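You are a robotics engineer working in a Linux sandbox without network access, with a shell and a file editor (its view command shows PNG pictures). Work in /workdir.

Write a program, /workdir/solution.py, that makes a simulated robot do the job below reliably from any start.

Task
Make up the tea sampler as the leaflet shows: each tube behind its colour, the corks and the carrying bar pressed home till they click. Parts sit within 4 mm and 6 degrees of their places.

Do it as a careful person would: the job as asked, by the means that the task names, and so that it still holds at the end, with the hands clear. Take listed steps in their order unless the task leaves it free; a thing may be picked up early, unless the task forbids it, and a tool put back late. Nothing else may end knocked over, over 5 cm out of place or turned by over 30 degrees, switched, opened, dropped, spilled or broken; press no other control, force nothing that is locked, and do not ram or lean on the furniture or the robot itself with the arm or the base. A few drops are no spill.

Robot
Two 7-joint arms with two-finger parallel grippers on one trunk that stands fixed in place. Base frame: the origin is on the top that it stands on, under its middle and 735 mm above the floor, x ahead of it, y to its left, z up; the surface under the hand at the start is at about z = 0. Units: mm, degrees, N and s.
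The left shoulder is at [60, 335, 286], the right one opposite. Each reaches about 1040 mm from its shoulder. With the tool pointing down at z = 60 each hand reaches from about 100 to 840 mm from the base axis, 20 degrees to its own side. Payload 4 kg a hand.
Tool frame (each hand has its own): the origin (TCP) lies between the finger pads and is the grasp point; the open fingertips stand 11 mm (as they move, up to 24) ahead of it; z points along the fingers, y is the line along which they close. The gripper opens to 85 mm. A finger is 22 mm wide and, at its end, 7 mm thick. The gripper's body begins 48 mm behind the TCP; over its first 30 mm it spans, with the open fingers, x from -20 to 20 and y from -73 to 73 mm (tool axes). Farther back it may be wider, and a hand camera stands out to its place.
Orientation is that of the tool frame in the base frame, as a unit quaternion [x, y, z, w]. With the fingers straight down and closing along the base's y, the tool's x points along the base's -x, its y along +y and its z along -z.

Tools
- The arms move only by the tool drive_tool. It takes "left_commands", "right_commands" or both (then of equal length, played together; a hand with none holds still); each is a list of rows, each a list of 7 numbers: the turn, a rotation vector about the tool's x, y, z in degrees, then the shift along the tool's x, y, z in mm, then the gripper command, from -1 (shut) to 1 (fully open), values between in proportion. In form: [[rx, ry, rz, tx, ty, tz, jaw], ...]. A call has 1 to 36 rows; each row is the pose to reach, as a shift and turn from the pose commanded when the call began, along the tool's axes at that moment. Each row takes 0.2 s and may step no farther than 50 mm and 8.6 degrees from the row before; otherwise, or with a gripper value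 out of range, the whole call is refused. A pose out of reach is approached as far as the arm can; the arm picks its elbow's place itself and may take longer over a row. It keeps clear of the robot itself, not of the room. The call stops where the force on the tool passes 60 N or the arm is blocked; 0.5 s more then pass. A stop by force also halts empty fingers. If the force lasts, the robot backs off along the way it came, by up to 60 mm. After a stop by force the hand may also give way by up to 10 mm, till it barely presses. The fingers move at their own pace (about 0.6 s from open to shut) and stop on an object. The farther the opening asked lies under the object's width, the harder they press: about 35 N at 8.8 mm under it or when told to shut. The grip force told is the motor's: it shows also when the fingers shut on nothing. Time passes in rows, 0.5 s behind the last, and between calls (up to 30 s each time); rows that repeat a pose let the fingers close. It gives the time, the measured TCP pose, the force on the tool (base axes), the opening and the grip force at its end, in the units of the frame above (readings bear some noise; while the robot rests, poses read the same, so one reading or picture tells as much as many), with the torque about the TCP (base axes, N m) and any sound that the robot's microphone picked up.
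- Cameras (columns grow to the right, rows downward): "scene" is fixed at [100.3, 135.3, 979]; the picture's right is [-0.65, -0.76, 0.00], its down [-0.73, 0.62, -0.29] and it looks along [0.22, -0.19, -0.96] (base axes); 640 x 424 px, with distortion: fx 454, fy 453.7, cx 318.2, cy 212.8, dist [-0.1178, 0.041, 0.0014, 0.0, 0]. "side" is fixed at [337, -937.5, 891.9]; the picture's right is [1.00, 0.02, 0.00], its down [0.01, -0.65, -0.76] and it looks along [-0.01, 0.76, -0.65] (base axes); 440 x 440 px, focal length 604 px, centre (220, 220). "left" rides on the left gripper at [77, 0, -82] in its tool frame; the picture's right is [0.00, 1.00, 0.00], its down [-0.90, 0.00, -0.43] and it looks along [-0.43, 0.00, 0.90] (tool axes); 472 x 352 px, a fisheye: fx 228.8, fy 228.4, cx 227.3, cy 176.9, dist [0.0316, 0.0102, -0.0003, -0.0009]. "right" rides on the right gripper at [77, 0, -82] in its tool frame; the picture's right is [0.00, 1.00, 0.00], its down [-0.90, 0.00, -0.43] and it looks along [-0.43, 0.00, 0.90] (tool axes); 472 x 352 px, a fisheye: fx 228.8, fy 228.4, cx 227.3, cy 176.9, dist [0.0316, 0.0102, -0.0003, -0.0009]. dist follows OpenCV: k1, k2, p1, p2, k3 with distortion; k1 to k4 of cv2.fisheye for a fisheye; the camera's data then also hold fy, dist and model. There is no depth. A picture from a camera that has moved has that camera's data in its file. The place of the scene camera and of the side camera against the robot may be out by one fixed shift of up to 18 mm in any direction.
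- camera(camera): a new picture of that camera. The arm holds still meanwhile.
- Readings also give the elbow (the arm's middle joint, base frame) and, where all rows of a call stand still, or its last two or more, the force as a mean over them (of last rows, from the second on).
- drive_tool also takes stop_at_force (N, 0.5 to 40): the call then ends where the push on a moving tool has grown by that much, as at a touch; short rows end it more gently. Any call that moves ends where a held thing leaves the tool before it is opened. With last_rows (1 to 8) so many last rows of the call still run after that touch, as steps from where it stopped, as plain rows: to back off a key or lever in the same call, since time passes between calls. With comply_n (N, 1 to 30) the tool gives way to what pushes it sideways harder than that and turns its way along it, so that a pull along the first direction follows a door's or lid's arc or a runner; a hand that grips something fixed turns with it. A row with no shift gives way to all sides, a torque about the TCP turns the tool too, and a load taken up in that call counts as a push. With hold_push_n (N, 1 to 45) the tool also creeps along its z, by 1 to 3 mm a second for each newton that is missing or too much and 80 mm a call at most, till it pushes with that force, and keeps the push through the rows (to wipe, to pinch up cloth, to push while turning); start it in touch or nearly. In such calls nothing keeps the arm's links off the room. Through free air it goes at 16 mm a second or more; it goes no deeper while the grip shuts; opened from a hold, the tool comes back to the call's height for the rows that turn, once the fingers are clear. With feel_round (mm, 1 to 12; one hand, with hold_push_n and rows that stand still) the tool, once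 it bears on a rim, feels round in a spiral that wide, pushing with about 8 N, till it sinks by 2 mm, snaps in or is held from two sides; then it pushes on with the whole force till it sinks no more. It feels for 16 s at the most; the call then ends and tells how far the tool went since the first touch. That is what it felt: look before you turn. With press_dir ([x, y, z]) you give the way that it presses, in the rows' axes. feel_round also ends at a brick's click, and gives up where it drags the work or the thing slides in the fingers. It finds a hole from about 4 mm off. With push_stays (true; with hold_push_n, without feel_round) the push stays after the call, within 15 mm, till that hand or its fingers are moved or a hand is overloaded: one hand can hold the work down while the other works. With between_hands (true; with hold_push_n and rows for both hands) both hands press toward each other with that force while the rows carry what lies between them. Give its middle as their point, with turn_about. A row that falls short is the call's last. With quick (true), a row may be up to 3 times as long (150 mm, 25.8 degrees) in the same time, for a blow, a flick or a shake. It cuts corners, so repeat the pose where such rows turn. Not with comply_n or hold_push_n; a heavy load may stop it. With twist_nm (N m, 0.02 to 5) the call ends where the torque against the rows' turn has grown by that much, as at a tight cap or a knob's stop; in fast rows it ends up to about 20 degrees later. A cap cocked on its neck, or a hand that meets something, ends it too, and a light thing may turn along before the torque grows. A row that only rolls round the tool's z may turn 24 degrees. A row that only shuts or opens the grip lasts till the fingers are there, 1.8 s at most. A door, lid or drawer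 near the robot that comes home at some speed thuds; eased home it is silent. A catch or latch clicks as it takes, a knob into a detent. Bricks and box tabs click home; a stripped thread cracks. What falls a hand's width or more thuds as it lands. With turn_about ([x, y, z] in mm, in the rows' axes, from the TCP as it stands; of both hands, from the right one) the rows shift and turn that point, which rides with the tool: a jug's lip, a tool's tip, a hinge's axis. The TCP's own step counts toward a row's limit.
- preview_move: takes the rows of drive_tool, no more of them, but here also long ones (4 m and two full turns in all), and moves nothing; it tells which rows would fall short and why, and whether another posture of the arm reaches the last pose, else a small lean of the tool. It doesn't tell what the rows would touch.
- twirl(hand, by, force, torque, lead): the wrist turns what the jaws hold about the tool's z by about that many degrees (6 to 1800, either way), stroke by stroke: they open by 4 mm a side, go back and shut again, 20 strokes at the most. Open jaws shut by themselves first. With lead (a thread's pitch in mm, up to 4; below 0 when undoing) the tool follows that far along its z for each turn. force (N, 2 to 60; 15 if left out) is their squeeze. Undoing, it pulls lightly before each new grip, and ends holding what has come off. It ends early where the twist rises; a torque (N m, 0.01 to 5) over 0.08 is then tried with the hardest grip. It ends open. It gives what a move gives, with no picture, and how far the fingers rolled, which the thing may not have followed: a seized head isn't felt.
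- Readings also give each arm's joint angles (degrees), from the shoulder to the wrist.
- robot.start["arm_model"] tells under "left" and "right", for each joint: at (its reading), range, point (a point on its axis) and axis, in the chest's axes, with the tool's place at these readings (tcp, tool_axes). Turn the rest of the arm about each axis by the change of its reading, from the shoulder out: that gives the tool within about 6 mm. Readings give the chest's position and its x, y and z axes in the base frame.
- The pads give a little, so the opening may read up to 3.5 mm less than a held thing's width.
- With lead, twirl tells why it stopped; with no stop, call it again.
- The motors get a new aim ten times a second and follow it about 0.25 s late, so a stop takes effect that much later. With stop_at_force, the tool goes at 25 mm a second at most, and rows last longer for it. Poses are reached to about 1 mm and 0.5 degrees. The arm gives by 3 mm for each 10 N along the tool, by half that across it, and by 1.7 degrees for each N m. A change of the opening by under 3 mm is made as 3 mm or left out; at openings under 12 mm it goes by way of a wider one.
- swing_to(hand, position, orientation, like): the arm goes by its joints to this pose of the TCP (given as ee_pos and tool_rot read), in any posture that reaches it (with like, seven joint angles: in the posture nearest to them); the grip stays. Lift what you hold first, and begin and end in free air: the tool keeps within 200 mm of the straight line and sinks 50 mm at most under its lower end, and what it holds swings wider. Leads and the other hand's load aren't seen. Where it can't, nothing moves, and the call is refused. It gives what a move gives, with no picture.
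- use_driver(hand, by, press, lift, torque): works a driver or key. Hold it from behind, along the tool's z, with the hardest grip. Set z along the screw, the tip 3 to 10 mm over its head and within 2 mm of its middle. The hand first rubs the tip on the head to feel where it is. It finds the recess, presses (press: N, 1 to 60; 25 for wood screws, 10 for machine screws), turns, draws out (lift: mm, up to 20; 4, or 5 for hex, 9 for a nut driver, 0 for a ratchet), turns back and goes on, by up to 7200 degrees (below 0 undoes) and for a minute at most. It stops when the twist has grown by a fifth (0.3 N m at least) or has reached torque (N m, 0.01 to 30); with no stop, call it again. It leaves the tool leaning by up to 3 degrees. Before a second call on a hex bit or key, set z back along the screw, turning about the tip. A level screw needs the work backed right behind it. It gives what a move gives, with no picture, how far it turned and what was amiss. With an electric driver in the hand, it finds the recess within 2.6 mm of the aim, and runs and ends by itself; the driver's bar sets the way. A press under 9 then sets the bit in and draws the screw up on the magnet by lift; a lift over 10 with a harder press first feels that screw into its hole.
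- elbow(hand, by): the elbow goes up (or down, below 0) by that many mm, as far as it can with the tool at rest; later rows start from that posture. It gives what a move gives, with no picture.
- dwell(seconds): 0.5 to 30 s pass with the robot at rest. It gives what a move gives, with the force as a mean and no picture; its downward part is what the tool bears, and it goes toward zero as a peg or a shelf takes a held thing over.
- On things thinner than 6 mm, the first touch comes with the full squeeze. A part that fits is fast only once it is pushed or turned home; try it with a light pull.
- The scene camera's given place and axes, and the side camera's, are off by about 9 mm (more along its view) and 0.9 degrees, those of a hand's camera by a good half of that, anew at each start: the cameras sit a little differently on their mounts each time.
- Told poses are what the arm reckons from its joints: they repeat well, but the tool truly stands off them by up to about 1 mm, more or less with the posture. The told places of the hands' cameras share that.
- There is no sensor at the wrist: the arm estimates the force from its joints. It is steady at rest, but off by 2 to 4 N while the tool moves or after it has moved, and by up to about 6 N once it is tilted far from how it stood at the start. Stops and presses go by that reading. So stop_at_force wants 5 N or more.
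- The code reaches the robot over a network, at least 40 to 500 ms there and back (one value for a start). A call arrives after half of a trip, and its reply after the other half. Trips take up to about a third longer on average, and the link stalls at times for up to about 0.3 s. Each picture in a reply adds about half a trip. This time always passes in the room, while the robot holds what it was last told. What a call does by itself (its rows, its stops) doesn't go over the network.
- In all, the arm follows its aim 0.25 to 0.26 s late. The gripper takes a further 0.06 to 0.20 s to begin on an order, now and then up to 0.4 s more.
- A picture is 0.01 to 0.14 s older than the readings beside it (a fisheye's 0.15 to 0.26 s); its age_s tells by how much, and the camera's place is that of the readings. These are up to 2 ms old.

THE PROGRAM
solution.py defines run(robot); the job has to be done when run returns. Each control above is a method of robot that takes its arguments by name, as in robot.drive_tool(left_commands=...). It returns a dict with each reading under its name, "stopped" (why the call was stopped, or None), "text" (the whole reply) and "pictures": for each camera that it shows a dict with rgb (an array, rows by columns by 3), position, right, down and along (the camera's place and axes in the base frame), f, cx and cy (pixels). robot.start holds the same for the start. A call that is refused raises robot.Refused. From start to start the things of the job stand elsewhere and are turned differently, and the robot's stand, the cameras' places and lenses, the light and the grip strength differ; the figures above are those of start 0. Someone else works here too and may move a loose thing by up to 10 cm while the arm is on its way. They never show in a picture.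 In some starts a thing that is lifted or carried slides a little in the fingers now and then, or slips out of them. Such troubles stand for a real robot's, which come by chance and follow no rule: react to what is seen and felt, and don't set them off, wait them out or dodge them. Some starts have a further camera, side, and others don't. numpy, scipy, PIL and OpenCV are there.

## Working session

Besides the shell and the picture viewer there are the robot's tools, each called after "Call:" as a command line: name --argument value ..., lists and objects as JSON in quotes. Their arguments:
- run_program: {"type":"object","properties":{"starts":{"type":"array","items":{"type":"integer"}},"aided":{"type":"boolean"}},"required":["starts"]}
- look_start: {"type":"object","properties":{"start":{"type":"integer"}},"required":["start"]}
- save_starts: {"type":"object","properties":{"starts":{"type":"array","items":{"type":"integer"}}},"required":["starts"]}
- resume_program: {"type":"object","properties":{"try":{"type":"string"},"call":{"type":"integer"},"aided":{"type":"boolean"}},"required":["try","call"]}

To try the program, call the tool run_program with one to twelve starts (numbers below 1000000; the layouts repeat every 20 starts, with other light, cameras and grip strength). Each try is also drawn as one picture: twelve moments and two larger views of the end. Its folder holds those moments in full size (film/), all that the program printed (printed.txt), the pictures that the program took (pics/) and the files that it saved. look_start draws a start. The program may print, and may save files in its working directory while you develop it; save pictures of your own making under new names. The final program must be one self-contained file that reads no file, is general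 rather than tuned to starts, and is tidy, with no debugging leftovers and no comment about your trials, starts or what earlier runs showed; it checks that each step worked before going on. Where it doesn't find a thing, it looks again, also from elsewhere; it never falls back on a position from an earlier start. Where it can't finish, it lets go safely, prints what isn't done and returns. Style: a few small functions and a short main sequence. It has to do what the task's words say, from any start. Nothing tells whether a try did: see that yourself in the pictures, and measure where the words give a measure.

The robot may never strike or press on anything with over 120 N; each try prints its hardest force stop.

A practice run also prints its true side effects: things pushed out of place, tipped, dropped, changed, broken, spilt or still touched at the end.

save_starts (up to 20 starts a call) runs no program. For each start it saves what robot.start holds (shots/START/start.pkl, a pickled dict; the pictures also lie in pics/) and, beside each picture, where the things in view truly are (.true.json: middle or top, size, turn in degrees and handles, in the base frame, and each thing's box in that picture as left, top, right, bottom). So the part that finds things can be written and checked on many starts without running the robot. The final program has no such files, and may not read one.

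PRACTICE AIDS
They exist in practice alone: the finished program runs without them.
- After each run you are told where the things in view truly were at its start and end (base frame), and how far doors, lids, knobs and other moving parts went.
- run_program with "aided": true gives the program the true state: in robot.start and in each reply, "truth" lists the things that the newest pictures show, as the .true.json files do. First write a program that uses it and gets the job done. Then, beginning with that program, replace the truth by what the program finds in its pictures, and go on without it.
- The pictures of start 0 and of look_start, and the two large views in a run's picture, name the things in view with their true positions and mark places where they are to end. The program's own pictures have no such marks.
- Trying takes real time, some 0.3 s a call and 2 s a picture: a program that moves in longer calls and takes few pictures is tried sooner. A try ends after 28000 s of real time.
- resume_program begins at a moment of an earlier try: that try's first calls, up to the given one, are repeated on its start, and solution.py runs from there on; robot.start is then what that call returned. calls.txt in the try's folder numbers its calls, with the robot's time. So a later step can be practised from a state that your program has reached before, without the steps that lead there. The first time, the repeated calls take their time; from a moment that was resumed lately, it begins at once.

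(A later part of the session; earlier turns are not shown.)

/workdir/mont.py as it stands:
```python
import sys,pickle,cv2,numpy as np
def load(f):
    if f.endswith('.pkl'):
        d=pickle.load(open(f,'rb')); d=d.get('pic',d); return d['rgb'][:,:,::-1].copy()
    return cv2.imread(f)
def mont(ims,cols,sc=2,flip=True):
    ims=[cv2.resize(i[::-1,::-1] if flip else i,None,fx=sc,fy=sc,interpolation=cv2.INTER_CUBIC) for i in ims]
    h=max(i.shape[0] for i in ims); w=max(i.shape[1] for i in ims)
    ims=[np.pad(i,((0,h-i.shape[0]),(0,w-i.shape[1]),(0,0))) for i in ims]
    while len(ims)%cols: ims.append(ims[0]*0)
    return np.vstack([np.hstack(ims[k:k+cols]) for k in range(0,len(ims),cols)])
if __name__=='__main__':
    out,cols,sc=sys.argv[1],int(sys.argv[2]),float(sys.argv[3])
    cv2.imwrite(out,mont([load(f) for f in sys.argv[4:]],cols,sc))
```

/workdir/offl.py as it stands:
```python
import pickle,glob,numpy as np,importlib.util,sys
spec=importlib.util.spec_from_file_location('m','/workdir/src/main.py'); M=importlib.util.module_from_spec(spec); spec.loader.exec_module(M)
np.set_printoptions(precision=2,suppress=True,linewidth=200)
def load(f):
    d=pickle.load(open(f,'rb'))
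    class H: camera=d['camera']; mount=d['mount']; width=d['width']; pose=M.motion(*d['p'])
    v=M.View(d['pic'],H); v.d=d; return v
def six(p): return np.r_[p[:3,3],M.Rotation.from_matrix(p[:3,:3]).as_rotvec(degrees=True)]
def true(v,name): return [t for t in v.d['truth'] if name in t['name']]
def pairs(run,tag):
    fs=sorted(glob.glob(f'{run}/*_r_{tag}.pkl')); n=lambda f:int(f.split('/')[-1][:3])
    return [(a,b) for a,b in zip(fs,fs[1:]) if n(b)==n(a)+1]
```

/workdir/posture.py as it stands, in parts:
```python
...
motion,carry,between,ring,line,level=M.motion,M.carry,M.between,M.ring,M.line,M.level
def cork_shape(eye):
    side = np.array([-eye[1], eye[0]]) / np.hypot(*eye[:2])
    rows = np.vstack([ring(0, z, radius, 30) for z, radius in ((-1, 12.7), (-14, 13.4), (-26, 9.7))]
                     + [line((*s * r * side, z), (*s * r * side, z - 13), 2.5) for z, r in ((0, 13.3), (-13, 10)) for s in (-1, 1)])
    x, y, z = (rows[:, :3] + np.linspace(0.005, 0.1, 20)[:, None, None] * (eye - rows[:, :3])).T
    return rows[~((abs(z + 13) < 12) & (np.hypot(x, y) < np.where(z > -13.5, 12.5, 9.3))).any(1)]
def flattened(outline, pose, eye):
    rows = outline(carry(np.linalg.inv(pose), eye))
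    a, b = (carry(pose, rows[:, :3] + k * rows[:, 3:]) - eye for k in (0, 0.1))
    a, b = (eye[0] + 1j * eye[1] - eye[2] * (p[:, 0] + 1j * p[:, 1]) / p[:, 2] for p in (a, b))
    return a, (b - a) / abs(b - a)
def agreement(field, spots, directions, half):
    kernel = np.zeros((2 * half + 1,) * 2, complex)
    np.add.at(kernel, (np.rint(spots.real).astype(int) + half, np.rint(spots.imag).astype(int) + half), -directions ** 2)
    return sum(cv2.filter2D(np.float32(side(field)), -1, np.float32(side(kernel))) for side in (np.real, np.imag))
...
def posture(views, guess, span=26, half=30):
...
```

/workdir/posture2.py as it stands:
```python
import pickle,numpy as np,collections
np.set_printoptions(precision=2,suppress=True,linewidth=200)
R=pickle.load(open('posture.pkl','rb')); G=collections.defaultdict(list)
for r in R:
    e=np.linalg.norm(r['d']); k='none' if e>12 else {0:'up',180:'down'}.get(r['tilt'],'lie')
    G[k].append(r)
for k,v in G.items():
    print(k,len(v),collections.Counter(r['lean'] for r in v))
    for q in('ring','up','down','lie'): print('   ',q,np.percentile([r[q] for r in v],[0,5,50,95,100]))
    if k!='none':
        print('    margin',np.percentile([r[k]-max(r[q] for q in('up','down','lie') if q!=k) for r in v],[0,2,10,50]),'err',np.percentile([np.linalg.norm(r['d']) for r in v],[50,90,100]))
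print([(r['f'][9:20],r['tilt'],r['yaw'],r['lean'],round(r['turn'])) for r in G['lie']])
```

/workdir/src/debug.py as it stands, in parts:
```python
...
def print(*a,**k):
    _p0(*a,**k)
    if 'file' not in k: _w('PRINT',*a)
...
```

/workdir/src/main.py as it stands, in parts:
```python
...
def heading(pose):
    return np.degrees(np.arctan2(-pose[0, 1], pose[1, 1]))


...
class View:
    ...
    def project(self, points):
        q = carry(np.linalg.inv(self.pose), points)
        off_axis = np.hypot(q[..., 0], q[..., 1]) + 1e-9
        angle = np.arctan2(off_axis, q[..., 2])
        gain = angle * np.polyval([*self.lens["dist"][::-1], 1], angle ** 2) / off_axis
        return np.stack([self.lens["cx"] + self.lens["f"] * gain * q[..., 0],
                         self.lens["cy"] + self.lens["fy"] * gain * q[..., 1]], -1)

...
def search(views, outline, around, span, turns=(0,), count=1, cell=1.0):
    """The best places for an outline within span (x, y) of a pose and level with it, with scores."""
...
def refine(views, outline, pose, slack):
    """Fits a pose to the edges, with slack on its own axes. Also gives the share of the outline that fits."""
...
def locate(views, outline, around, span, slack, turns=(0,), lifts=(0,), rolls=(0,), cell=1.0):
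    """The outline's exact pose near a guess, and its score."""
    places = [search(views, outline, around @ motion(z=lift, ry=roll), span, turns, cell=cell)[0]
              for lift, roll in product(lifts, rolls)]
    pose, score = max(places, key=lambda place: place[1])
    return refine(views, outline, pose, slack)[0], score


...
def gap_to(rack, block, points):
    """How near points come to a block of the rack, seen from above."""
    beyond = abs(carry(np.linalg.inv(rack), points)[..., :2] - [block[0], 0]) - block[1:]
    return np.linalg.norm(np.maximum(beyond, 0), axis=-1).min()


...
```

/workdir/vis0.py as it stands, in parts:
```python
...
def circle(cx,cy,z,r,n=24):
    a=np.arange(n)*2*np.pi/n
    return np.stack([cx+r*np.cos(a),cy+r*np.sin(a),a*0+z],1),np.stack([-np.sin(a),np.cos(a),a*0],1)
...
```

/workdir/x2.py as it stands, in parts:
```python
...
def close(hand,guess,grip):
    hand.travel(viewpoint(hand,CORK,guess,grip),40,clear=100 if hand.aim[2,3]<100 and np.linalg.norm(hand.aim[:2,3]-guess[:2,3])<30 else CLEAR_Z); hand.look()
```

View /workdir/v/a.png

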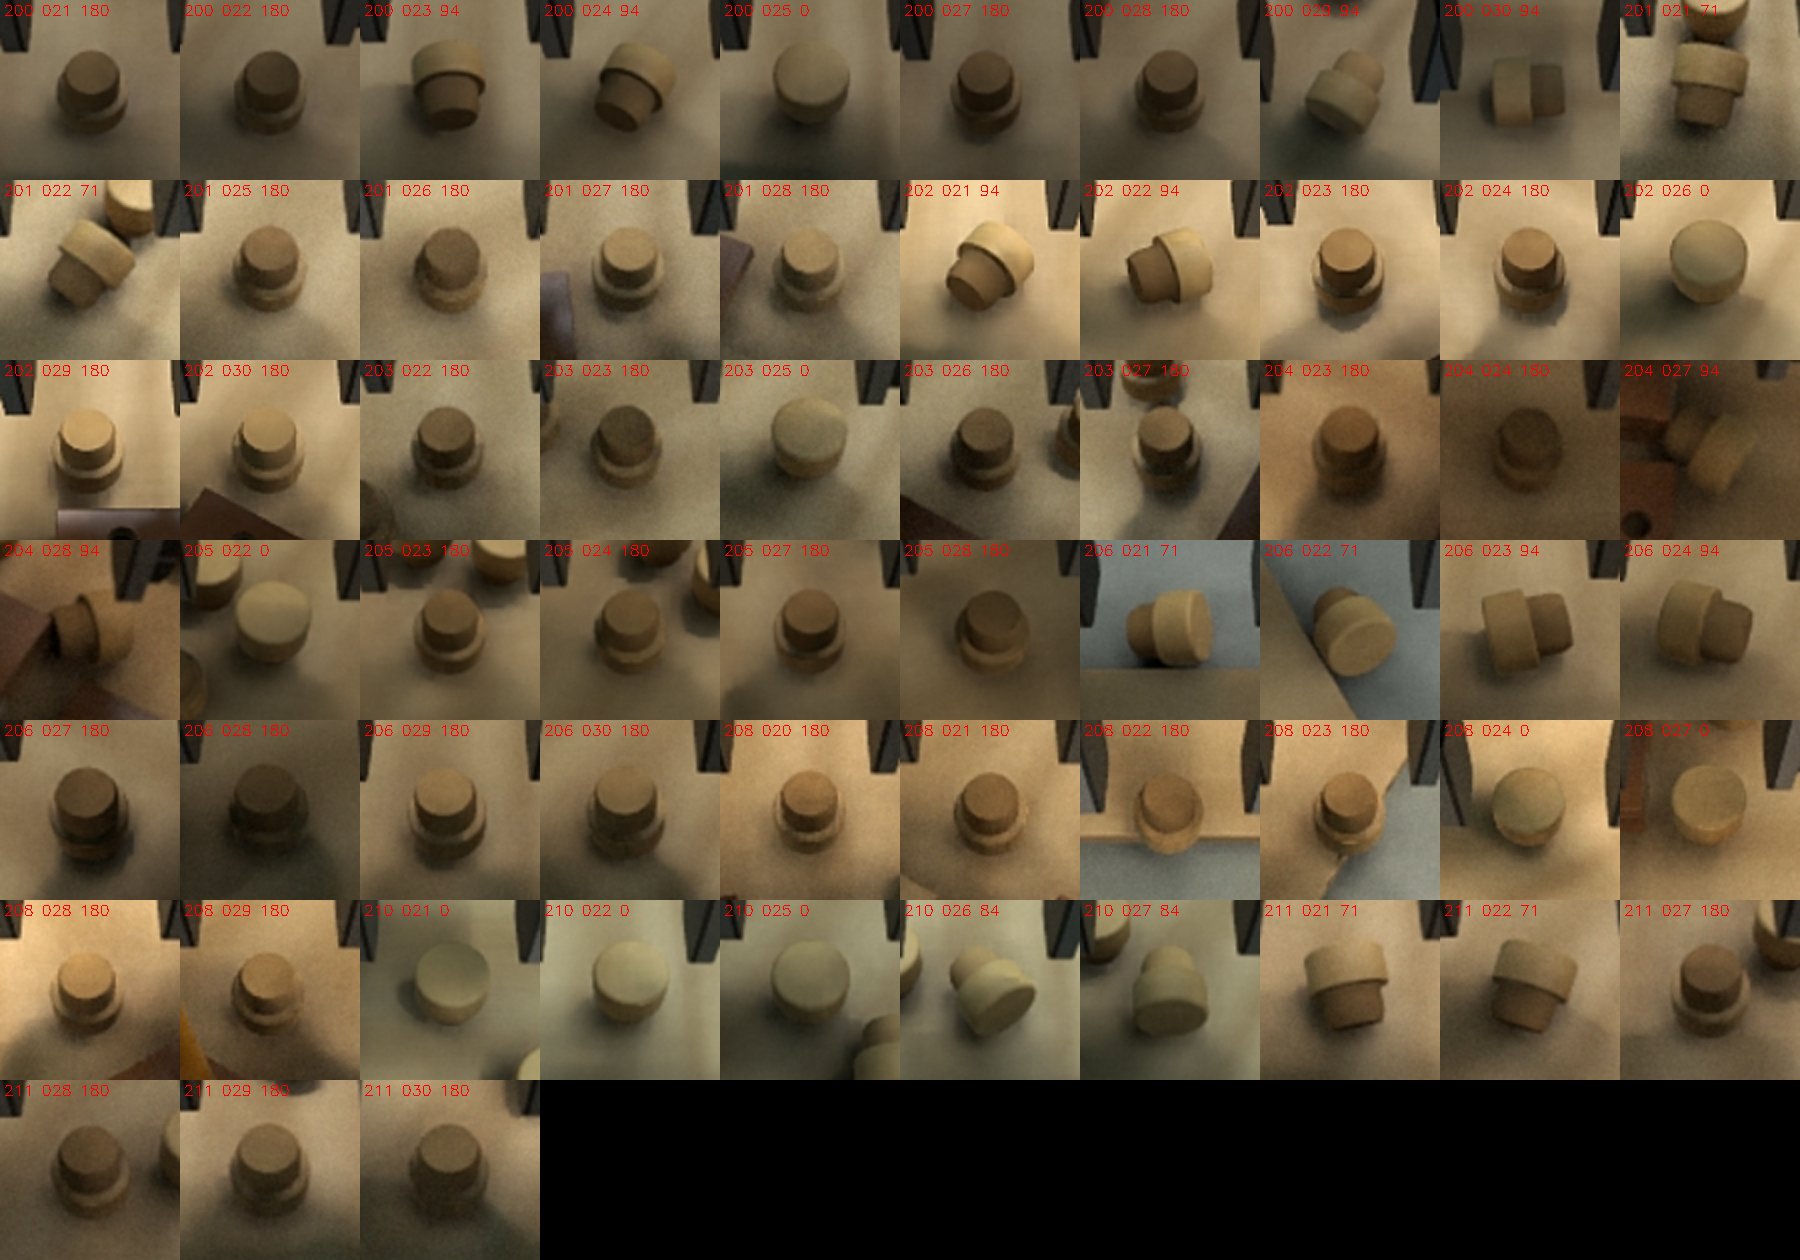

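```bash
cd /workdir && cat > p3.py <<'E'
from offl import *
import posture as P, time, collections
from multiprocessing import Pool
def one(f):
    v=load(f)
    if not v.d['truth']: return None
    T=[t for t in true(v,'cork') if 0<t['centre'][2]<40]
    if not T or not 60<v.hand[2,3]<100: return None
    t=min(T,key=lambda t:np.linalg.norm(np.array(t['centre'][:2])-v.hand[:2,3]))
    if np.linalg.norm(np.array(t['centre'][:2])-v.hand[:2,3])>45: return None
    g=M.motion(*t['centre'][:2],35)@M.motion(3,-4)
    r=P.posture([v],g,span=14,half=26); best=max(r,key=lambda x:x[0])
    ring=M.locate([v],M.cork_outline,g,(8,8),[5,5,0,0,0,0])[1]
    return dict(f=f,ring=ring,up=r[0][0],down=r[1][0],lie=max(x[0] for x in r[2:]),lean=best[1],turn=best[2],d=best[3][:2,3]-t['centre'][:2],tilt=t['tilt'],yaw=t['yaw'],all=np.array([x[0] for x in r]))
if __name__=='__main__':
    F=sorted(glob.glob('runs/029*/*close.pkl')+glob.glob('runs/02[679]*/*_r_inspect.pkl'))
    t0=time.time()
    with Pool(2) as p: R=[r for r in p.map(one,F) if r]
    print(len(R),time.time()-t0); pickle.dump(R,open('posture.pkl','wb'))
E
python3 p3.py; sed -i "s/k='none' if e>12 else/k=/" posture2.py; python3 posture2.py
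```

```text
272 18.67956519126892
up 209 Counter({0: 206, 71: 1, 94: 1, 180: 1})
    ring [0.37 0.52 0.66 0.78 0.86]
    up [0.35 0.47 0.56 0.66 0.78]
    down [0.27 0.35 0.42 0.49 0.54]
    lie [0.32 0.35 0.41 0.47 0.54]
    margin [-0.02  0.02  0.06  0.13] err [ 1.41  3.61 10.  ]
down 44 Counter({180: 25, 0: 18, 71: 1})
    ring [0.34 0.4  0.56 0.78 0.8 ]
    up [0.42 0.52 0.66 0.78 0.79]
    down [0.54 0.57 0.66 0.73 0.76]
    lie [0.42 0.47 0.57 0.65 0.67]
    margin [-0.09 -0.08 -0.05  0.02] err [4.74 6.4  9.43]
lie 19 Counter({94: 10, 71: 5, 0: 4})
    ring [0.15 0.22 0.37 0.53 0.54]
    up [0.28 0.3  0.46 0.6  0.65]
    down [0.26 0.3  0.37 0.54 0.57]
    lie [0.39 0.4  0.55 0.67 0.7 ]
    margin [-0.07 -0.07 -0.05  0.06] err [ 1.41 11.36 16.12]
[('start200/02', 94, 169.0, 94, 90), ('start200/02', 94, 169.0, 94, 90), ('start200/02', 94, 148.0, 94, 270), ('start200/03', 94, 148.0, 0, 0), ('start201/02', 71, -111.0, 0, 0), ('start201/02', 71, -111.0, 71, 75), ('start202/02', 94, 147.0, 94, 60), ('start202/02', 94, 147.0, 94, 60), ('start204/01', 71, 135.0, 71, 285), ('start204/02', 94, 145.0, 94, 60), ('start204/02', 94, 135.0, 94, 45), ('start206/02', 71, -86.0, 0, 0), ('start206/02', 71, -86.0, 71, 0), ('start206/02', 94, -76.0, 94, 195), ('start206/02', 94, -76.0, 94, 195), ('start210/02', 84, -139.0, 94, 300), ('start210/02', 84, -139.0, 0, 0), ('start211/02', 71, -114.0, 71, 105), ('start211/02', 71, -114.0, 71, 105)]
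```

```bash
cd /workdir && cat > p4.py <<'E'
from offl import *
import posture as P, cv2
from mont import mont
R=pickle.load(open('posture.pkl','rb'))
ims=[]
for r in [r for r in R if r['tilt']==180][::6]+[r for r in R if 0<r['tilt']<180][::2]+[r for r in R if r['tilt']==0][::70]:
    v=load(r['f']); T=true(v,'cork'); t=min(T,key=lambda t:np.linalg.norm(np.array(t['centre'][:2])-v.hand[:2,3]))
    c=v.project(np.array(t['centre'],float)).round().astype(int)
    im=v.lens['rgb'][:,:,::-1][c[1]-36:c[1]+36,c[0]-36:c[0]+36]
    im=cv2.resize(im,None,fx=4,fy=4,interpolation=cv2.INTER_CUBIC); im=np.clip(im*(140/im.mean()),0,255).astype(np.uint8)
    p=M.motion(*t['centre'],rz=t['yaw']-90)@M.motion(ry=-t['tilt'])@M.motion(z=13)
    rows=P.cork_shape(M.between(p,v.pose)[:3,3])
    for q in (v.project(M.carry(p,rows[:,:3]))-(c-36)+0.5)*4-0.5: cv2.circle(im,tuple(q.round().astype(int)),1,(0,0,255),-1)
    ims.append(im)
cv2.imwrite('v/a.png',mont(ims,7,1))
E
python3 p4.py
```

```text
(no output)
```

View /workdir/v/a.png

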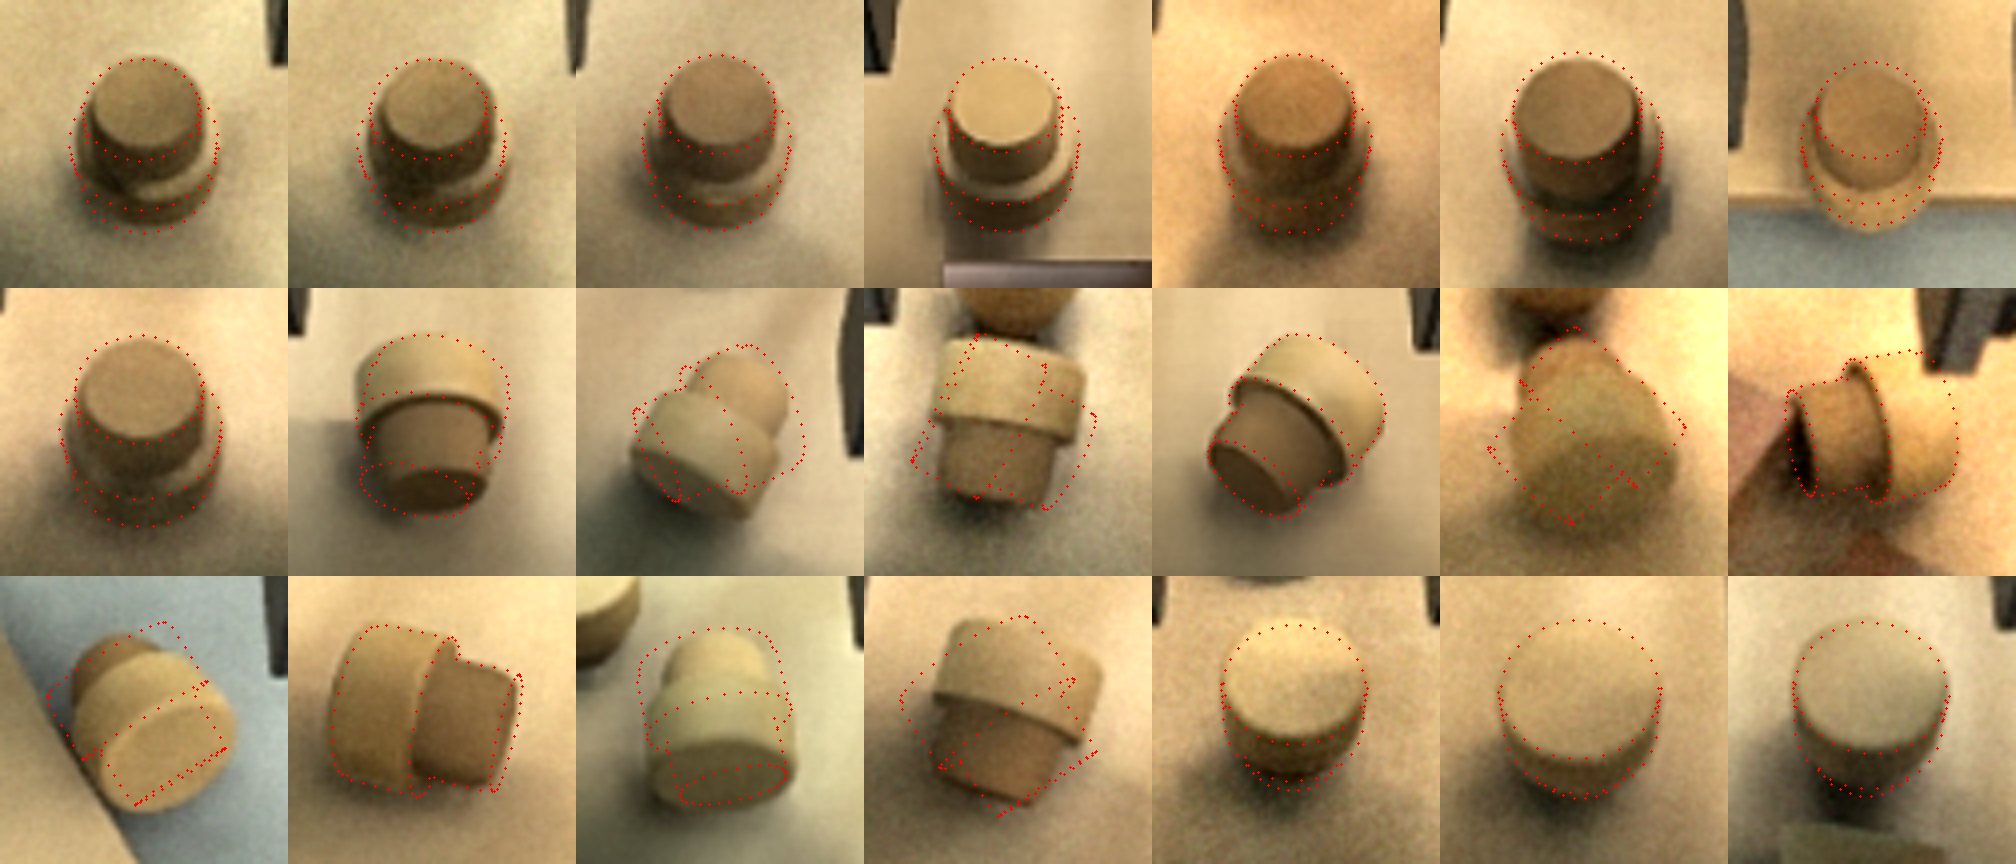

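```bash
cd /workdir && cat > p5.py <<'E'
from offl import *
import posture as P, time, collections, cv2
from multiprocessing import Pool
from itertools import product
motion,carry,between,ring,line,level=M.motion,M.carry,M.between,M.ring,M.line,M.level
def cork_shape(eye):
    side = np.array([-eye[1], eye[0]]) / np.hypot(*eye[:2])
    rows = np.vstack([ring(0, z, radius, 30) for z, radius in ((-0.8, 12.6), (-14, 13.4), (-14.2,10.4), (-26, 9))]
                     + [line((*s * r * side, z), (*s * r * side, z - 13), 2.5) for z, r in ((0, 13.2), (-13, 10.1)) for s in (-1, 1)])
    x, y, z = (rows[:, :3] + np.linspace(0.005, 0.1, 20)[:, None, None] * (eye - rows[:, :3])).T
    return rows[~((abs(z + 13) < 12) & (np.hypot(x, y) < np.where(z > -13.5, 12.5, 9.3))).any(1)]
def field(v,grid,mode):
    flat = cv2.remap(np.log(v.rgb + 25), v.project(grid).astype(np.float32), None, cv2.INTER_LINEAR)
    flat = cv2.GaussianBlur(flat, None, 0.8)
    slope = np.gradient(flat, axis=0) + 1j * np.gradient(flat, axis=1)
    e=(abs(slope) ** 2).sum(-1)
    if mode==0: return (slope ** 2).sum(-1) / (e + 0.025 ** 2)
    if mode==1: return (slope ** 2).sum(-1) / (cv2.GaussianBlur(e,None,2.5)+e + 0.01 ** 2)
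    if mode==2: return (slope ** 2).sum(-1) / np.sqrt(e + 0.01 ** 2)
POST=[(0,0),(180,0)]+list(product((71,94),range(0,360,12)))
def posture(views, guess, span=14, half=26, cell=1.,mode=0):
    around=level(guess,22); span=int(span/cell); half=int(half/cell)
    xs=np.arange(-span-half,span+half+1.)*cell
    grid=np.stack(np.meshgrid(xs,xs,[0.],indexing='ij'),-1)[:,:,0]
    fields=[field(v,carry(around,grid),mode) for v in views]
    res=[]
    for lean,turn in POST:
        p=motion(rz=turn)@motion(ry=-lean)@motion(z=13)
        s=0
        for v,f in zip(views,fields):
            a,d=P.flattened(cork_shape,p,between(around,v.pose)[:3,3])
            s=s+P.agreement(f,a/cell,d,half)/len(a)/len(views)
        s=s[half:-half,half:-half]; i,j=np.unravel_index(np.argmax(s),s.shape)
        res.append((s[i,j],lean,turn,around@motion((i-span)*cell,(j-span)*cell)@p))
    return res
def one(r0):
    v=load(r0['f']); T=true(v,'cork'); t=min(T,key=lambda t:np.linalg.norm(np.array(t['centre'][:2])-v.hand[:2,3]))
    g=M.motion(*t['centre'][:2],35)@M.motion(3,-4); out={}
    for cell,mode in ((1,0),(.6,0),(.6,1),(.6,2)):
        r=posture([v],g,cell=cell,mode=mode)
        out[cell,mode]=[(x[0],x[1],np.linalg.norm((x[3]@motion(z=-13))[:2,3]-t['centre'][:2])) for x in r]
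        if mode==0:
            top=r[:2]+sorted(r[2:],key=lambda x:-x[0])[:4]
            rr=[M.refine([v],cork_shape,x[3],[2,2,2,3,3,0]) for x in top]
            out[cell,'ref']=[(s,x[1],np.linalg.norm((p@motion(z=-13))[:2,3]-t['centre'][:2])) for x,(p,s) in zip(top,rr)]
    return r0['tilt'],out,r0['f']
if __name__=='__main__':
    R=pickle.load(open('posture.pkl','rb'))
    with Pool(2) as p: O=p.map(one,R)
    cl=lambda t:{0:'up',180:'down'}.get(t,'lie')
    for k in O[0][1]:
        print(k)
        for c in('up','down','lie'):
            S=[o[1][k] for o in O if cl(o[0])==c]; B=[max(s) for s in S]
            mg=[max(x[0] for x in s if cl(x[1])==c)/max(x[0] for x in s if cl(x[1])!=c) for s in S]
            print('   ',c,dict(collections.Counter(cl(b[1]) for b in B)),'ratio',np.percentile(mg,[0,10,50]),'score',np.percentile([b[0] for b in B],[0,50]),'err',np.percentile([b[2] for b in B],[50,90]))
E
python3 p5.py
```

```text
(1, 0)
    up {'up': 207, 'lie': 2} ratio [0.93 1.19 1.38] score [0.37 0.57] err [1.41 6.  ]
    down {'up': 21, 'down': 21, 'lie': 2} ratio [0.84 0.91 0.99] score [0.54 0.69] err [2.58 7.05]
    lie {'lie': 17, 'up': 2} ratio [0.86 1.   1.09] score [0.39 0.53] err [2.24 9.53]
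(1, 'ref')
    up {'up': 196, 'lie': 13} ratio [0.68 1.18 1.62] score [0.35 0.65] err [0.76 4.03]
    down {'down': 41, 'lie': 2, 'up': 1} ratio [0.39 1.15 1.45] score [0.4  0.71] err [0.88 2.01]
    lie {'lie': 18, 'up': 1} ratio [0.98 1.14 1.55] score [0.41 0.61] err [0.84 4.44]
(0.6, 0)
    up {'up': 209} ratio [1.01 1.38 1.54] score [0.36 0.62] err [1.   1.84]
    down {'down': 42, 'up': 2} ratio [0.97 1.03 1.19] score [0.56 0.71] err [0.9  2.09]
    lie {'lie': 18, 'up': 1} ratio [0.9  1.04 1.23] score [0.36 0.53] err [1.26 6.85]
(0.6, 'ref')
    up {'up': 206, 'lie': 3} ratio [0.56 1.26 1.55] score [0.46 0.65] err [0.69 1.46]
    down {'down': 44} ratio [1.09 1.24 1.47] score [0.6  0.72] err [0.82 1.89]
    lie {'lie': 19} ratio [1.2  1.3  1.56] score [0.48 0.65] err [0.75 4.53]
(0.6, 1)
    up {'up': 208, 'lie': 1} ratio [0.93 1.4  1.61] score [0.22 0.41] err [0.72 1.71]
    down {'down': 44} ratio [1.1  1.15 1.31] score [0.36 0.46] err [0.8  1.71]
    lie {'lie': 18, 'up': 1} ratio [0.9  1.07 1.25] score [0.22 0.33] err [1.17 5.27]
(0.6, 2)
    up {'up': 172, 'lie': 37} ratio [0.5  0.73 1.46] score [0.05 0.09] err [ 0.72 17.73]
    down {'down': 43, 'lie': 1} ratio [0.89 1.29 1.55] score [0.08 0.14] err [0.8  1.84]
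    lie {'lie': 18, 'up': 1} ratio [0.94 1.17 1.48] score [0.06 0.1 ] err [ 1.17 17.34]
```

```bash
cd /workdir && cat > p6.py <<'E'
from offl import *
import collections
from multiprocessing import Pool
ring=M.ring
O={'ring':M.cork_outline,
 'r11':lambda e:ring(0,-6,11.5,36),
 'r13':lambda e:ring(0,-12,13.3,36),
 'r2':lambda e:np.vstack([ring(0,-12,13.3,36),ring(0,0,9.3,24)]),
 'r3':lambda e:np.vstack([ring(0,-12,13.3,36),ring(0,0,9.3,24),ring(0,-1,12.9,36)]),
 'r4':lambda e:np.vstack([ring(0,-12,13.5,36),ring(0,-12,11,36)])}
def one(ab):
    va,vb=load(ab[0]),load(ab[1]); T=[t for t in true(vb,'cork') if 0<t['centre'][2]<40]; out=[]
    if not any(t['tilt'] for t in T): return []
    for k,o in O.items():
        pl=M.search([va,vb],o,M.level(vb.d['rack'],35,-80,-265),(160,170),count=25)
        pl=[(p,s) for p,s in pl if M.gap_to(vb.d['rack'],M.BASE,p[:3,3])>5]
        D=np.array([[np.linalg.norm(p[:2,3]-t['centre'][:2]) for t in T] for p,s in pl])
        ghosts=[s for (p,s),d in zip(pl,D) if d.min()>14]
        for j,t in enumerate(T):
            i=np.argmin(D[:,j]); s=pl[i][1] if D[i,j]<14 else 0
            out.append((k,{0:'up',180:'down'}.get(t['tilt'],'lie'),s,sum(g>s for g in ghosts),D[i,j],ghosts[0]))
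    return out
if __name__=='__main__':
    P=[]
    for run in sorted(glob.glob('runs/021*')+glob.glob('runs/029*')+glob.glob('runs/027*119')): P+=pairs(run,'find')
    with Pool(2) as p: R=sum(p.map(one,P),[])
    for k in O:
        for c in('up','down','lie'):
            A=np.array([r[2:] for r in R if r[0]==k and r[1]==c])
            print(k,c,len(A),'score',np.percentile(A[:,0],[10,50]),'rank0/<3',np.mean(A[:,1]==0).round(2),np.mean(A[:,1]<3).round(2),'d',np.percentile(A[:,2],[50,80]),'ghost',np.percentile(A[:,3],[50,90]))
E
python3 p6.py
```

```text
ring up 180 score [0.38 0.76] rank0/<3 0.84 0.88 d [1.1  1.56] ghost [0.4  0.64]
ring down 131 score [0.19 0.56] rank0/<3 0.66 0.87 d [4.52 6.14] ghost [0.42 0.66]
ring lie 64 score [0.   0.31] rank0/<3 0.41 0.48 d [10.13 13.24] ghost [0.41 0.64]
r11 up 180 score [0.42 0.75] rank0/<3 0.85 0.89 d [2.85 4.27] ghost [0.44 0.6 ]
r11 down 131 score [0.35 0.62] rank0/<3 0.76 0.9 d [1.53 3.64] ghost [0.44 0.65]
r11 lie 64 score [0.   0.32] rank0/<3 0.36 0.47 d [11.34 17.17] ghost [0.45 0.6 ]
r13 up 180 score [0.23 0.67] rank0/<3 0.79 0.86 d [4.87 8.48] ghost [0.42 0.66]
r13 down 131 score [0.38 0.62] rank0/<3 0.78 0.94 d [2.7 4.7] ghost [0.42 0.66]
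r13 lie 64 score [0.   0.42] rank0/<3 0.52 0.73 d [ 9.72 12.38] ghost [0.41 0.61]
r2 up 180 score [0.14 0.5 ] rank0/<3 0.69 0.84 d [4.5  7.35] ghost [0.42 0.53]
r2 down 131 score [0.34 0.56] rank0/<3 0.8 0.95 d [2.08 3.87] ghost [0.39 0.54]
r2 lie 64 score [0.   0.34] rank0/<3 0.42 0.67 d [10.22 13.73] ghost [0.39 0.5 ]
r3 up 180 score [0.23 0.51] rank0/<3 0.73 0.86 d [2.5  3.52] ghost [0.38 0.51]
r3 down 131 score [0.29 0.52] rank0/<3 0.79 0.9 d [2.97 6.41] ghost [0.33 0.51]
r3 lie 64 score [0.   0.28] rank0/<3 0.42 0.61 d [11.37 14.75] ghost [0.32 0.47]
r4 up 180 score [0.29 0.6 ] rank0/<3 0.77 0.87 d [4.67 9.56] ghost [0.42 0.61]
r4 down 131 score [0.34 0.56] rank0/<3 0.75 0.95 d [2.02 4.79] ghost [0.39 0.62]
r4 lie 64 score [0.   0.35] rank0/<3 0.44 0.72 d [11.2  13.55] ghost [0.39 0.59]
```

```bash
cd /workdir && cat > p7.py <<'E'
from offl import *
import collections,time
from multiprocessing import Pool
from p5 import cork_shape
ring,motion,carry,box=M.ring,M.motion,M.carry,M.box
def lying(lean,q):
    def o(e):
        p=motion(z=-13)@motion(ry=-lean)@motion(z=13)
        rows=cork_shape(carry(np.linalg.inv(p),[0,0,1e3]) *0.2)
        pts=carry(p,rows[:,:3]); d=rows[:,3:]@p[:3,:3].T; d[:,2]=0; n=np.linalg.norm(d,axis=1)
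        pts[:,2]=np.round(pts[:,2]/q)*q
        return np.hstack([pts,d/n[:,None]])[n>0.4]
    return o
O={'l85':lying(85,6),'l90':lying(90,6),'box':lambda e:np.vstack([box(-6,0,-9,14,27,2,2),box(7,0,-12,12,20,2,2)]),
 'box1':lambda e:np.vstack([box(-6,0,-8,14,26,2,2),box(7,0,-8,12,20,2,2)])}
def one(ab):
    va,vb=load(ab[0]),load(ab[1]); T=[t for t in true(vb,'cork') if 0<t['centre'][2]<40]; out=[]
    if not any(t['tilt'] for t in T): return []
    for k,o in O.items():
        pl=M.search([va,vb],o,M.level(vb.d['rack'],35,-80,-265),(160,170),range(0,360,15),count=25)
        pl=[(p,s) for p,s in pl if M.gap_to(vb.d['rack'],M.BASE,p[:3,3])>5]
        D=np.array([[np.linalg.norm(p[:2,3]-t['centre'][:2]) for t in T] for p,s in pl])
        ghosts=[(s,M.between(vb.d['rack'],p)[:2,3]) for (p,s),d in zip(pl,D) if d.min()>16]
        for j,t in enumerate(T):
            i=np.argmin(D[:,j]); s=pl[i][1] if D[i,j]<16 else 0
            out.append((k,{0:'up',180:'down'}.get(t['tilt'],'lie'),s,sum(g>s for g,_ in ghosts),D[i,j],ghosts[0][0],*ghosts[0][1],*M.carry(np.linalg.inv(vb.d['rack']),t['centre'])[:2]))
    return out
if __name__=='__main__':
    P=[]
    for run in sorted(glob.glob('runs/021*')+glob.glob('runs/029*')+glob.glob('runs/027*119')): P+=pairs(run,'find')
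    with Pool(2) as p: R=sum(p.map(one,P),[])
    for k in O:
        for c in('up','down','lie'):
            A=np.array([r[2:] for r in R if r[0]==k and r[1]==c])
            print(k,c,len(A),'score',np.percentile(A[:,0],[10,50]),'rank0/<3',np.mean(A[:,1]==0).round(2),np.mean(A[:,1]<3).round(2),'d',np.percentile(A[:,2],[50,80]),'ghost',np.percentile(A[:,3],[50,90]))
    print(np.unique(np.round(np.array([r[2:] for r in R if r[0]=='l85' and r[1]=='lie' and r[3]>0]),2),axis=0))
E
python3 p7.py
```

```text
l85 up 180 score [0.  0.3] rank0/<3 0.16 0.38 d [ 9.53 14.07] ghost [0.38 0.44]
l85 down 131 score [0.   0.27] rank0/<3 0.11 0.32 d [ 6.1  18.59] ghost [0.37 0.42]
l85 lie 64 score [0.06 0.41] rank0/<3 0.62 0.72 d [ 5.32 11.49] ghost [0.36 0.42]
l90 up 180 score [0.   0.33] rank0/<3 0.36 0.64 d [11.48 13.36] ghost [0.34 0.44]
l90 down 131 score [0.   0.27] rank0/<3 0.1 0.24 d [ 8.44 24.8 ] ghost [0.35 0.43]
l90 lie 64 score [0.07 0.42] rank0/<3 0.67 0.75 d [ 4.22 11.64] ghost [0.35 0.43]
box up 180 score [0.   0.39] rank0/<3 0.33 0.59 d [ 8.88 11.33] ghost [0.41 0.46]
box down 131 score [0.   0.32] rank0/<3 0.21 0.46 d [ 7.7  14.35] ghost [0.41 0.48]
box lie 64 score [0.26 0.49] rank0/<3 0.73 0.78 d [ 3.8  10.58] ghost [0.39 0.46]
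box1 up 180 score [0.  0.4] rank0/<3 0.39 0.67 d [ 9.58 11.55] ghost [0.42 0.5 ]
box1 down 131 score [0.   0.32] rank0/<3 0.16 0.44 d [ 7.18 15.  ] ghost [0.4  0.53]
box1 lie 64 score [0.08 0.49] rank0/<3 0.72 0.8 d [ 5.99 12.21] ghost [0.4  0.47]
[[   0.     15.    190.49    0.35  -79.   -129.   -306.28 -260.54]
 [   0.     16.    115.05    0.33 -103.   -115.   -184.89 -414.31]
 [   0.     18.     31.59    0.34  -99.   -196.   -184.89 -414.31]
 [   0.     18.    175.44    0.28   55.   -121.   -306.28 -260.54]
 [   0.     18.    176.4     0.29  -83.   -130.   -306.28 -260.54]
 [   0.     20.     97.39    0.31   73.   -168.   -306.28 -260.54]
 [   0.     21.     94.51    0.39 -102.   -310.   -306.28 -260.54]
 [   0.21   12.      6.58    0.32  -66.   -115.   -184.89 -414.31]
 [   0.25    3.      9.11    0.42   15.   -279.   -184.89 -414.31]
 [   0.25    7.      8.43    0.32 -178.   -390.   -184.89 -414.31]
 [   0.25   12.     12.64    0.37 -103.   -115.    -16.06 -331.51]
 [   0.26   13.      5.37    0.42 -176.   -100.     37.96 -230.72]
 [   0.27   10.     11.71    0.42 -176.    -95.    -95.42 -162.71]
 [   0.28    4.      1.42    0.34  -31.   -269.   -158.26 -139.39]
 [   0.29    3.      1.57    0.32  -31.   -269.   -158.26 -139.39]
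 [   0.3     2.      8.8     0.46  -96.   -203.   -113.32 -213.26]
 [   0.32    1.     11.49    0.4  -103.   -306.    -70.95 -133.93]
 [   0.32    6.      5.89    0.43 -132.   -103.     37.96 -230.72]
 [   0.33    2.      8.54    0.48  -97.   -204.   -113.32 -213.26]
 [   0.34    2.      9.3     0.42   15.   -279.     18.01 -296.15]
 [   0.36    1.      7.65    0.48  -97.   -203.   -113.32 -213.26]
 [   0.36    3.      2.32    0.38  -87.   -200.    -70.95 -133.93]
 [   0.37    3.      7.65    0.52  -97.   -203.   -113.32 -213.26]
 [   0.42    1.      7.14    0.43 -175.   -100.    -78.66 -169.11]]
```

```bash
cd /workdir && cat > p8.py <<'E'
from offl import *
ring=M.ring
out=[]
for run in sorted(glob.glob('runs/02[678]*')):
    for a,b in pairs(run,'inspect'):
        va,vb=load(a),load(b)
        if not(28<va.opening<36 and va.hand[2,3]>190): continue
        g=M.motion(*va.hand[:2,3],34,rz=M.heading(va.hand)+90)
        p,s=M.locate([va,vb],M.bar_outline,g,(10,10),[5,5,3,1,0,2],turns=range(-2,3),lifts=range(-8,17,4))
        if s<0.55: continue
        out.append((run[-3:],b[-17:-14],round(s,2),round(p[2,3],1),[round(M.search(vs,lambda e:np.vstack([ring(y,0,r,12) for y in(-118,118)]),p,(4,4),cell=c)[0][1],2) for vs in([va,vb],) for c in (1,.7) for r in(3.5,4.2)]))
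for o in sorted(out,key=lambda o:-o[4][0])[:9]: print(o)
print(len(out),np.percentile([o[3] for o in out],[0,10,50,90,100]))
E
python3 p8.py; grep -h -B1 "pick carrying" runs/02[678]*/log.txt | grep -o " w [0-9.]* " | sort | uniq -c; grep -n "r_find" runs/028_start131/log.txt | tail -2; grep -B8 "$(grep 'r_find' runs/028_start131/log.txt | tail -2 | head -1)" runs/028_start131/log.txt | cut -c1-150; tail -32 runs/028_start131/calls.txt | head -8 | cut -c1-150
```

```text
('130', '092', 0.76, np.float64(26.0), [0.92, 0.94, 0.91, 0.92])
('130', '088', 0.74, np.float64(23.5), [0.77, 0.79, 0.76, 0.8])
('118', '076', 0.8, np.float64(32.2), [0.21, 0.21, 0.15, 0.2])
('102', '079', 0.76, np.float64(32.8), [0.2, 0.25, 0.13, 0.15])
('134', '086', 0.8, np.float64(21.0), [0.2, 0.21, 0.18, 0.19])
('132', '080', 0.78, np.float64(32.4), [0.19, 0.26, 0.15, 0.19])
('136', '074', 0.82, np.float64(34.3), [0.19, 0.19, 0.12, 0.16])
('128', '075', 0.78, np.float64(32.8), [0.18, 0.21, 0.12, 0.16])
('104', '079', 0.81, np.float64(31.8), [0.18, 0.23, 0.13, 0.16])
42 [21.   31.42 32.95 33.79 34.6 ]
     11  w 17.9 
     21  w 18.0 
      7  w 18.1 
      2  w 18.2 
508:#320 PIC 072_r_find
510:#322 PIC 073_r_find
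#315 528.8 r is_in_place   [371.2, 83.1, 230.9] F [-0.5, 0.1, 0.9] w 38.4 0.0 el [ 216 -253  669] j 28 25 -24 96 -5 46 45 
#316 529.7 r is_in_place swing_to  [371.0, 82.6, 240.2] F [0.0, 0.1, 0.0] w 38.4 0.0 el [ 212 -256  671] j 28 24 -24 95 -5 48 45 
#317 531.2 r is_in_place   [371.3, 81.1, 200.6] F [0.4, -0.9, 1.5] w 38.4 0.0 el [ 233 -173  636] j 44 34 -15 81 9 66 30 
#318 PIC 071_r_is_in_place
    look_at_rack rack [371.01  -4.38  -0.01] share 0.99
    locate cork_outline [371.25  81.2  136.     0.     0.    -0.01] score 0.90 d [ 0.23 -0.41  0.    0.    0.    0.  ] 
    is_in_place cork 86.0 True
#319 533.5 r find   [270.8, -4.1, 240.3] F [0.5, -0.9, 0.3] w 84.8 0.1 el [ 166 -266  688] j 34 18 -30 101 10 64 68 
#320 PIC 072_r_find
317 531.2 s drive_tool
318 531.3 s camera
319 533.5 s drive_tool
320 533.6 s camera
321 535.7 s drive_tool
322 535.8 s camera
323 538.4 s drive_tool
324 538.6 s camera
```

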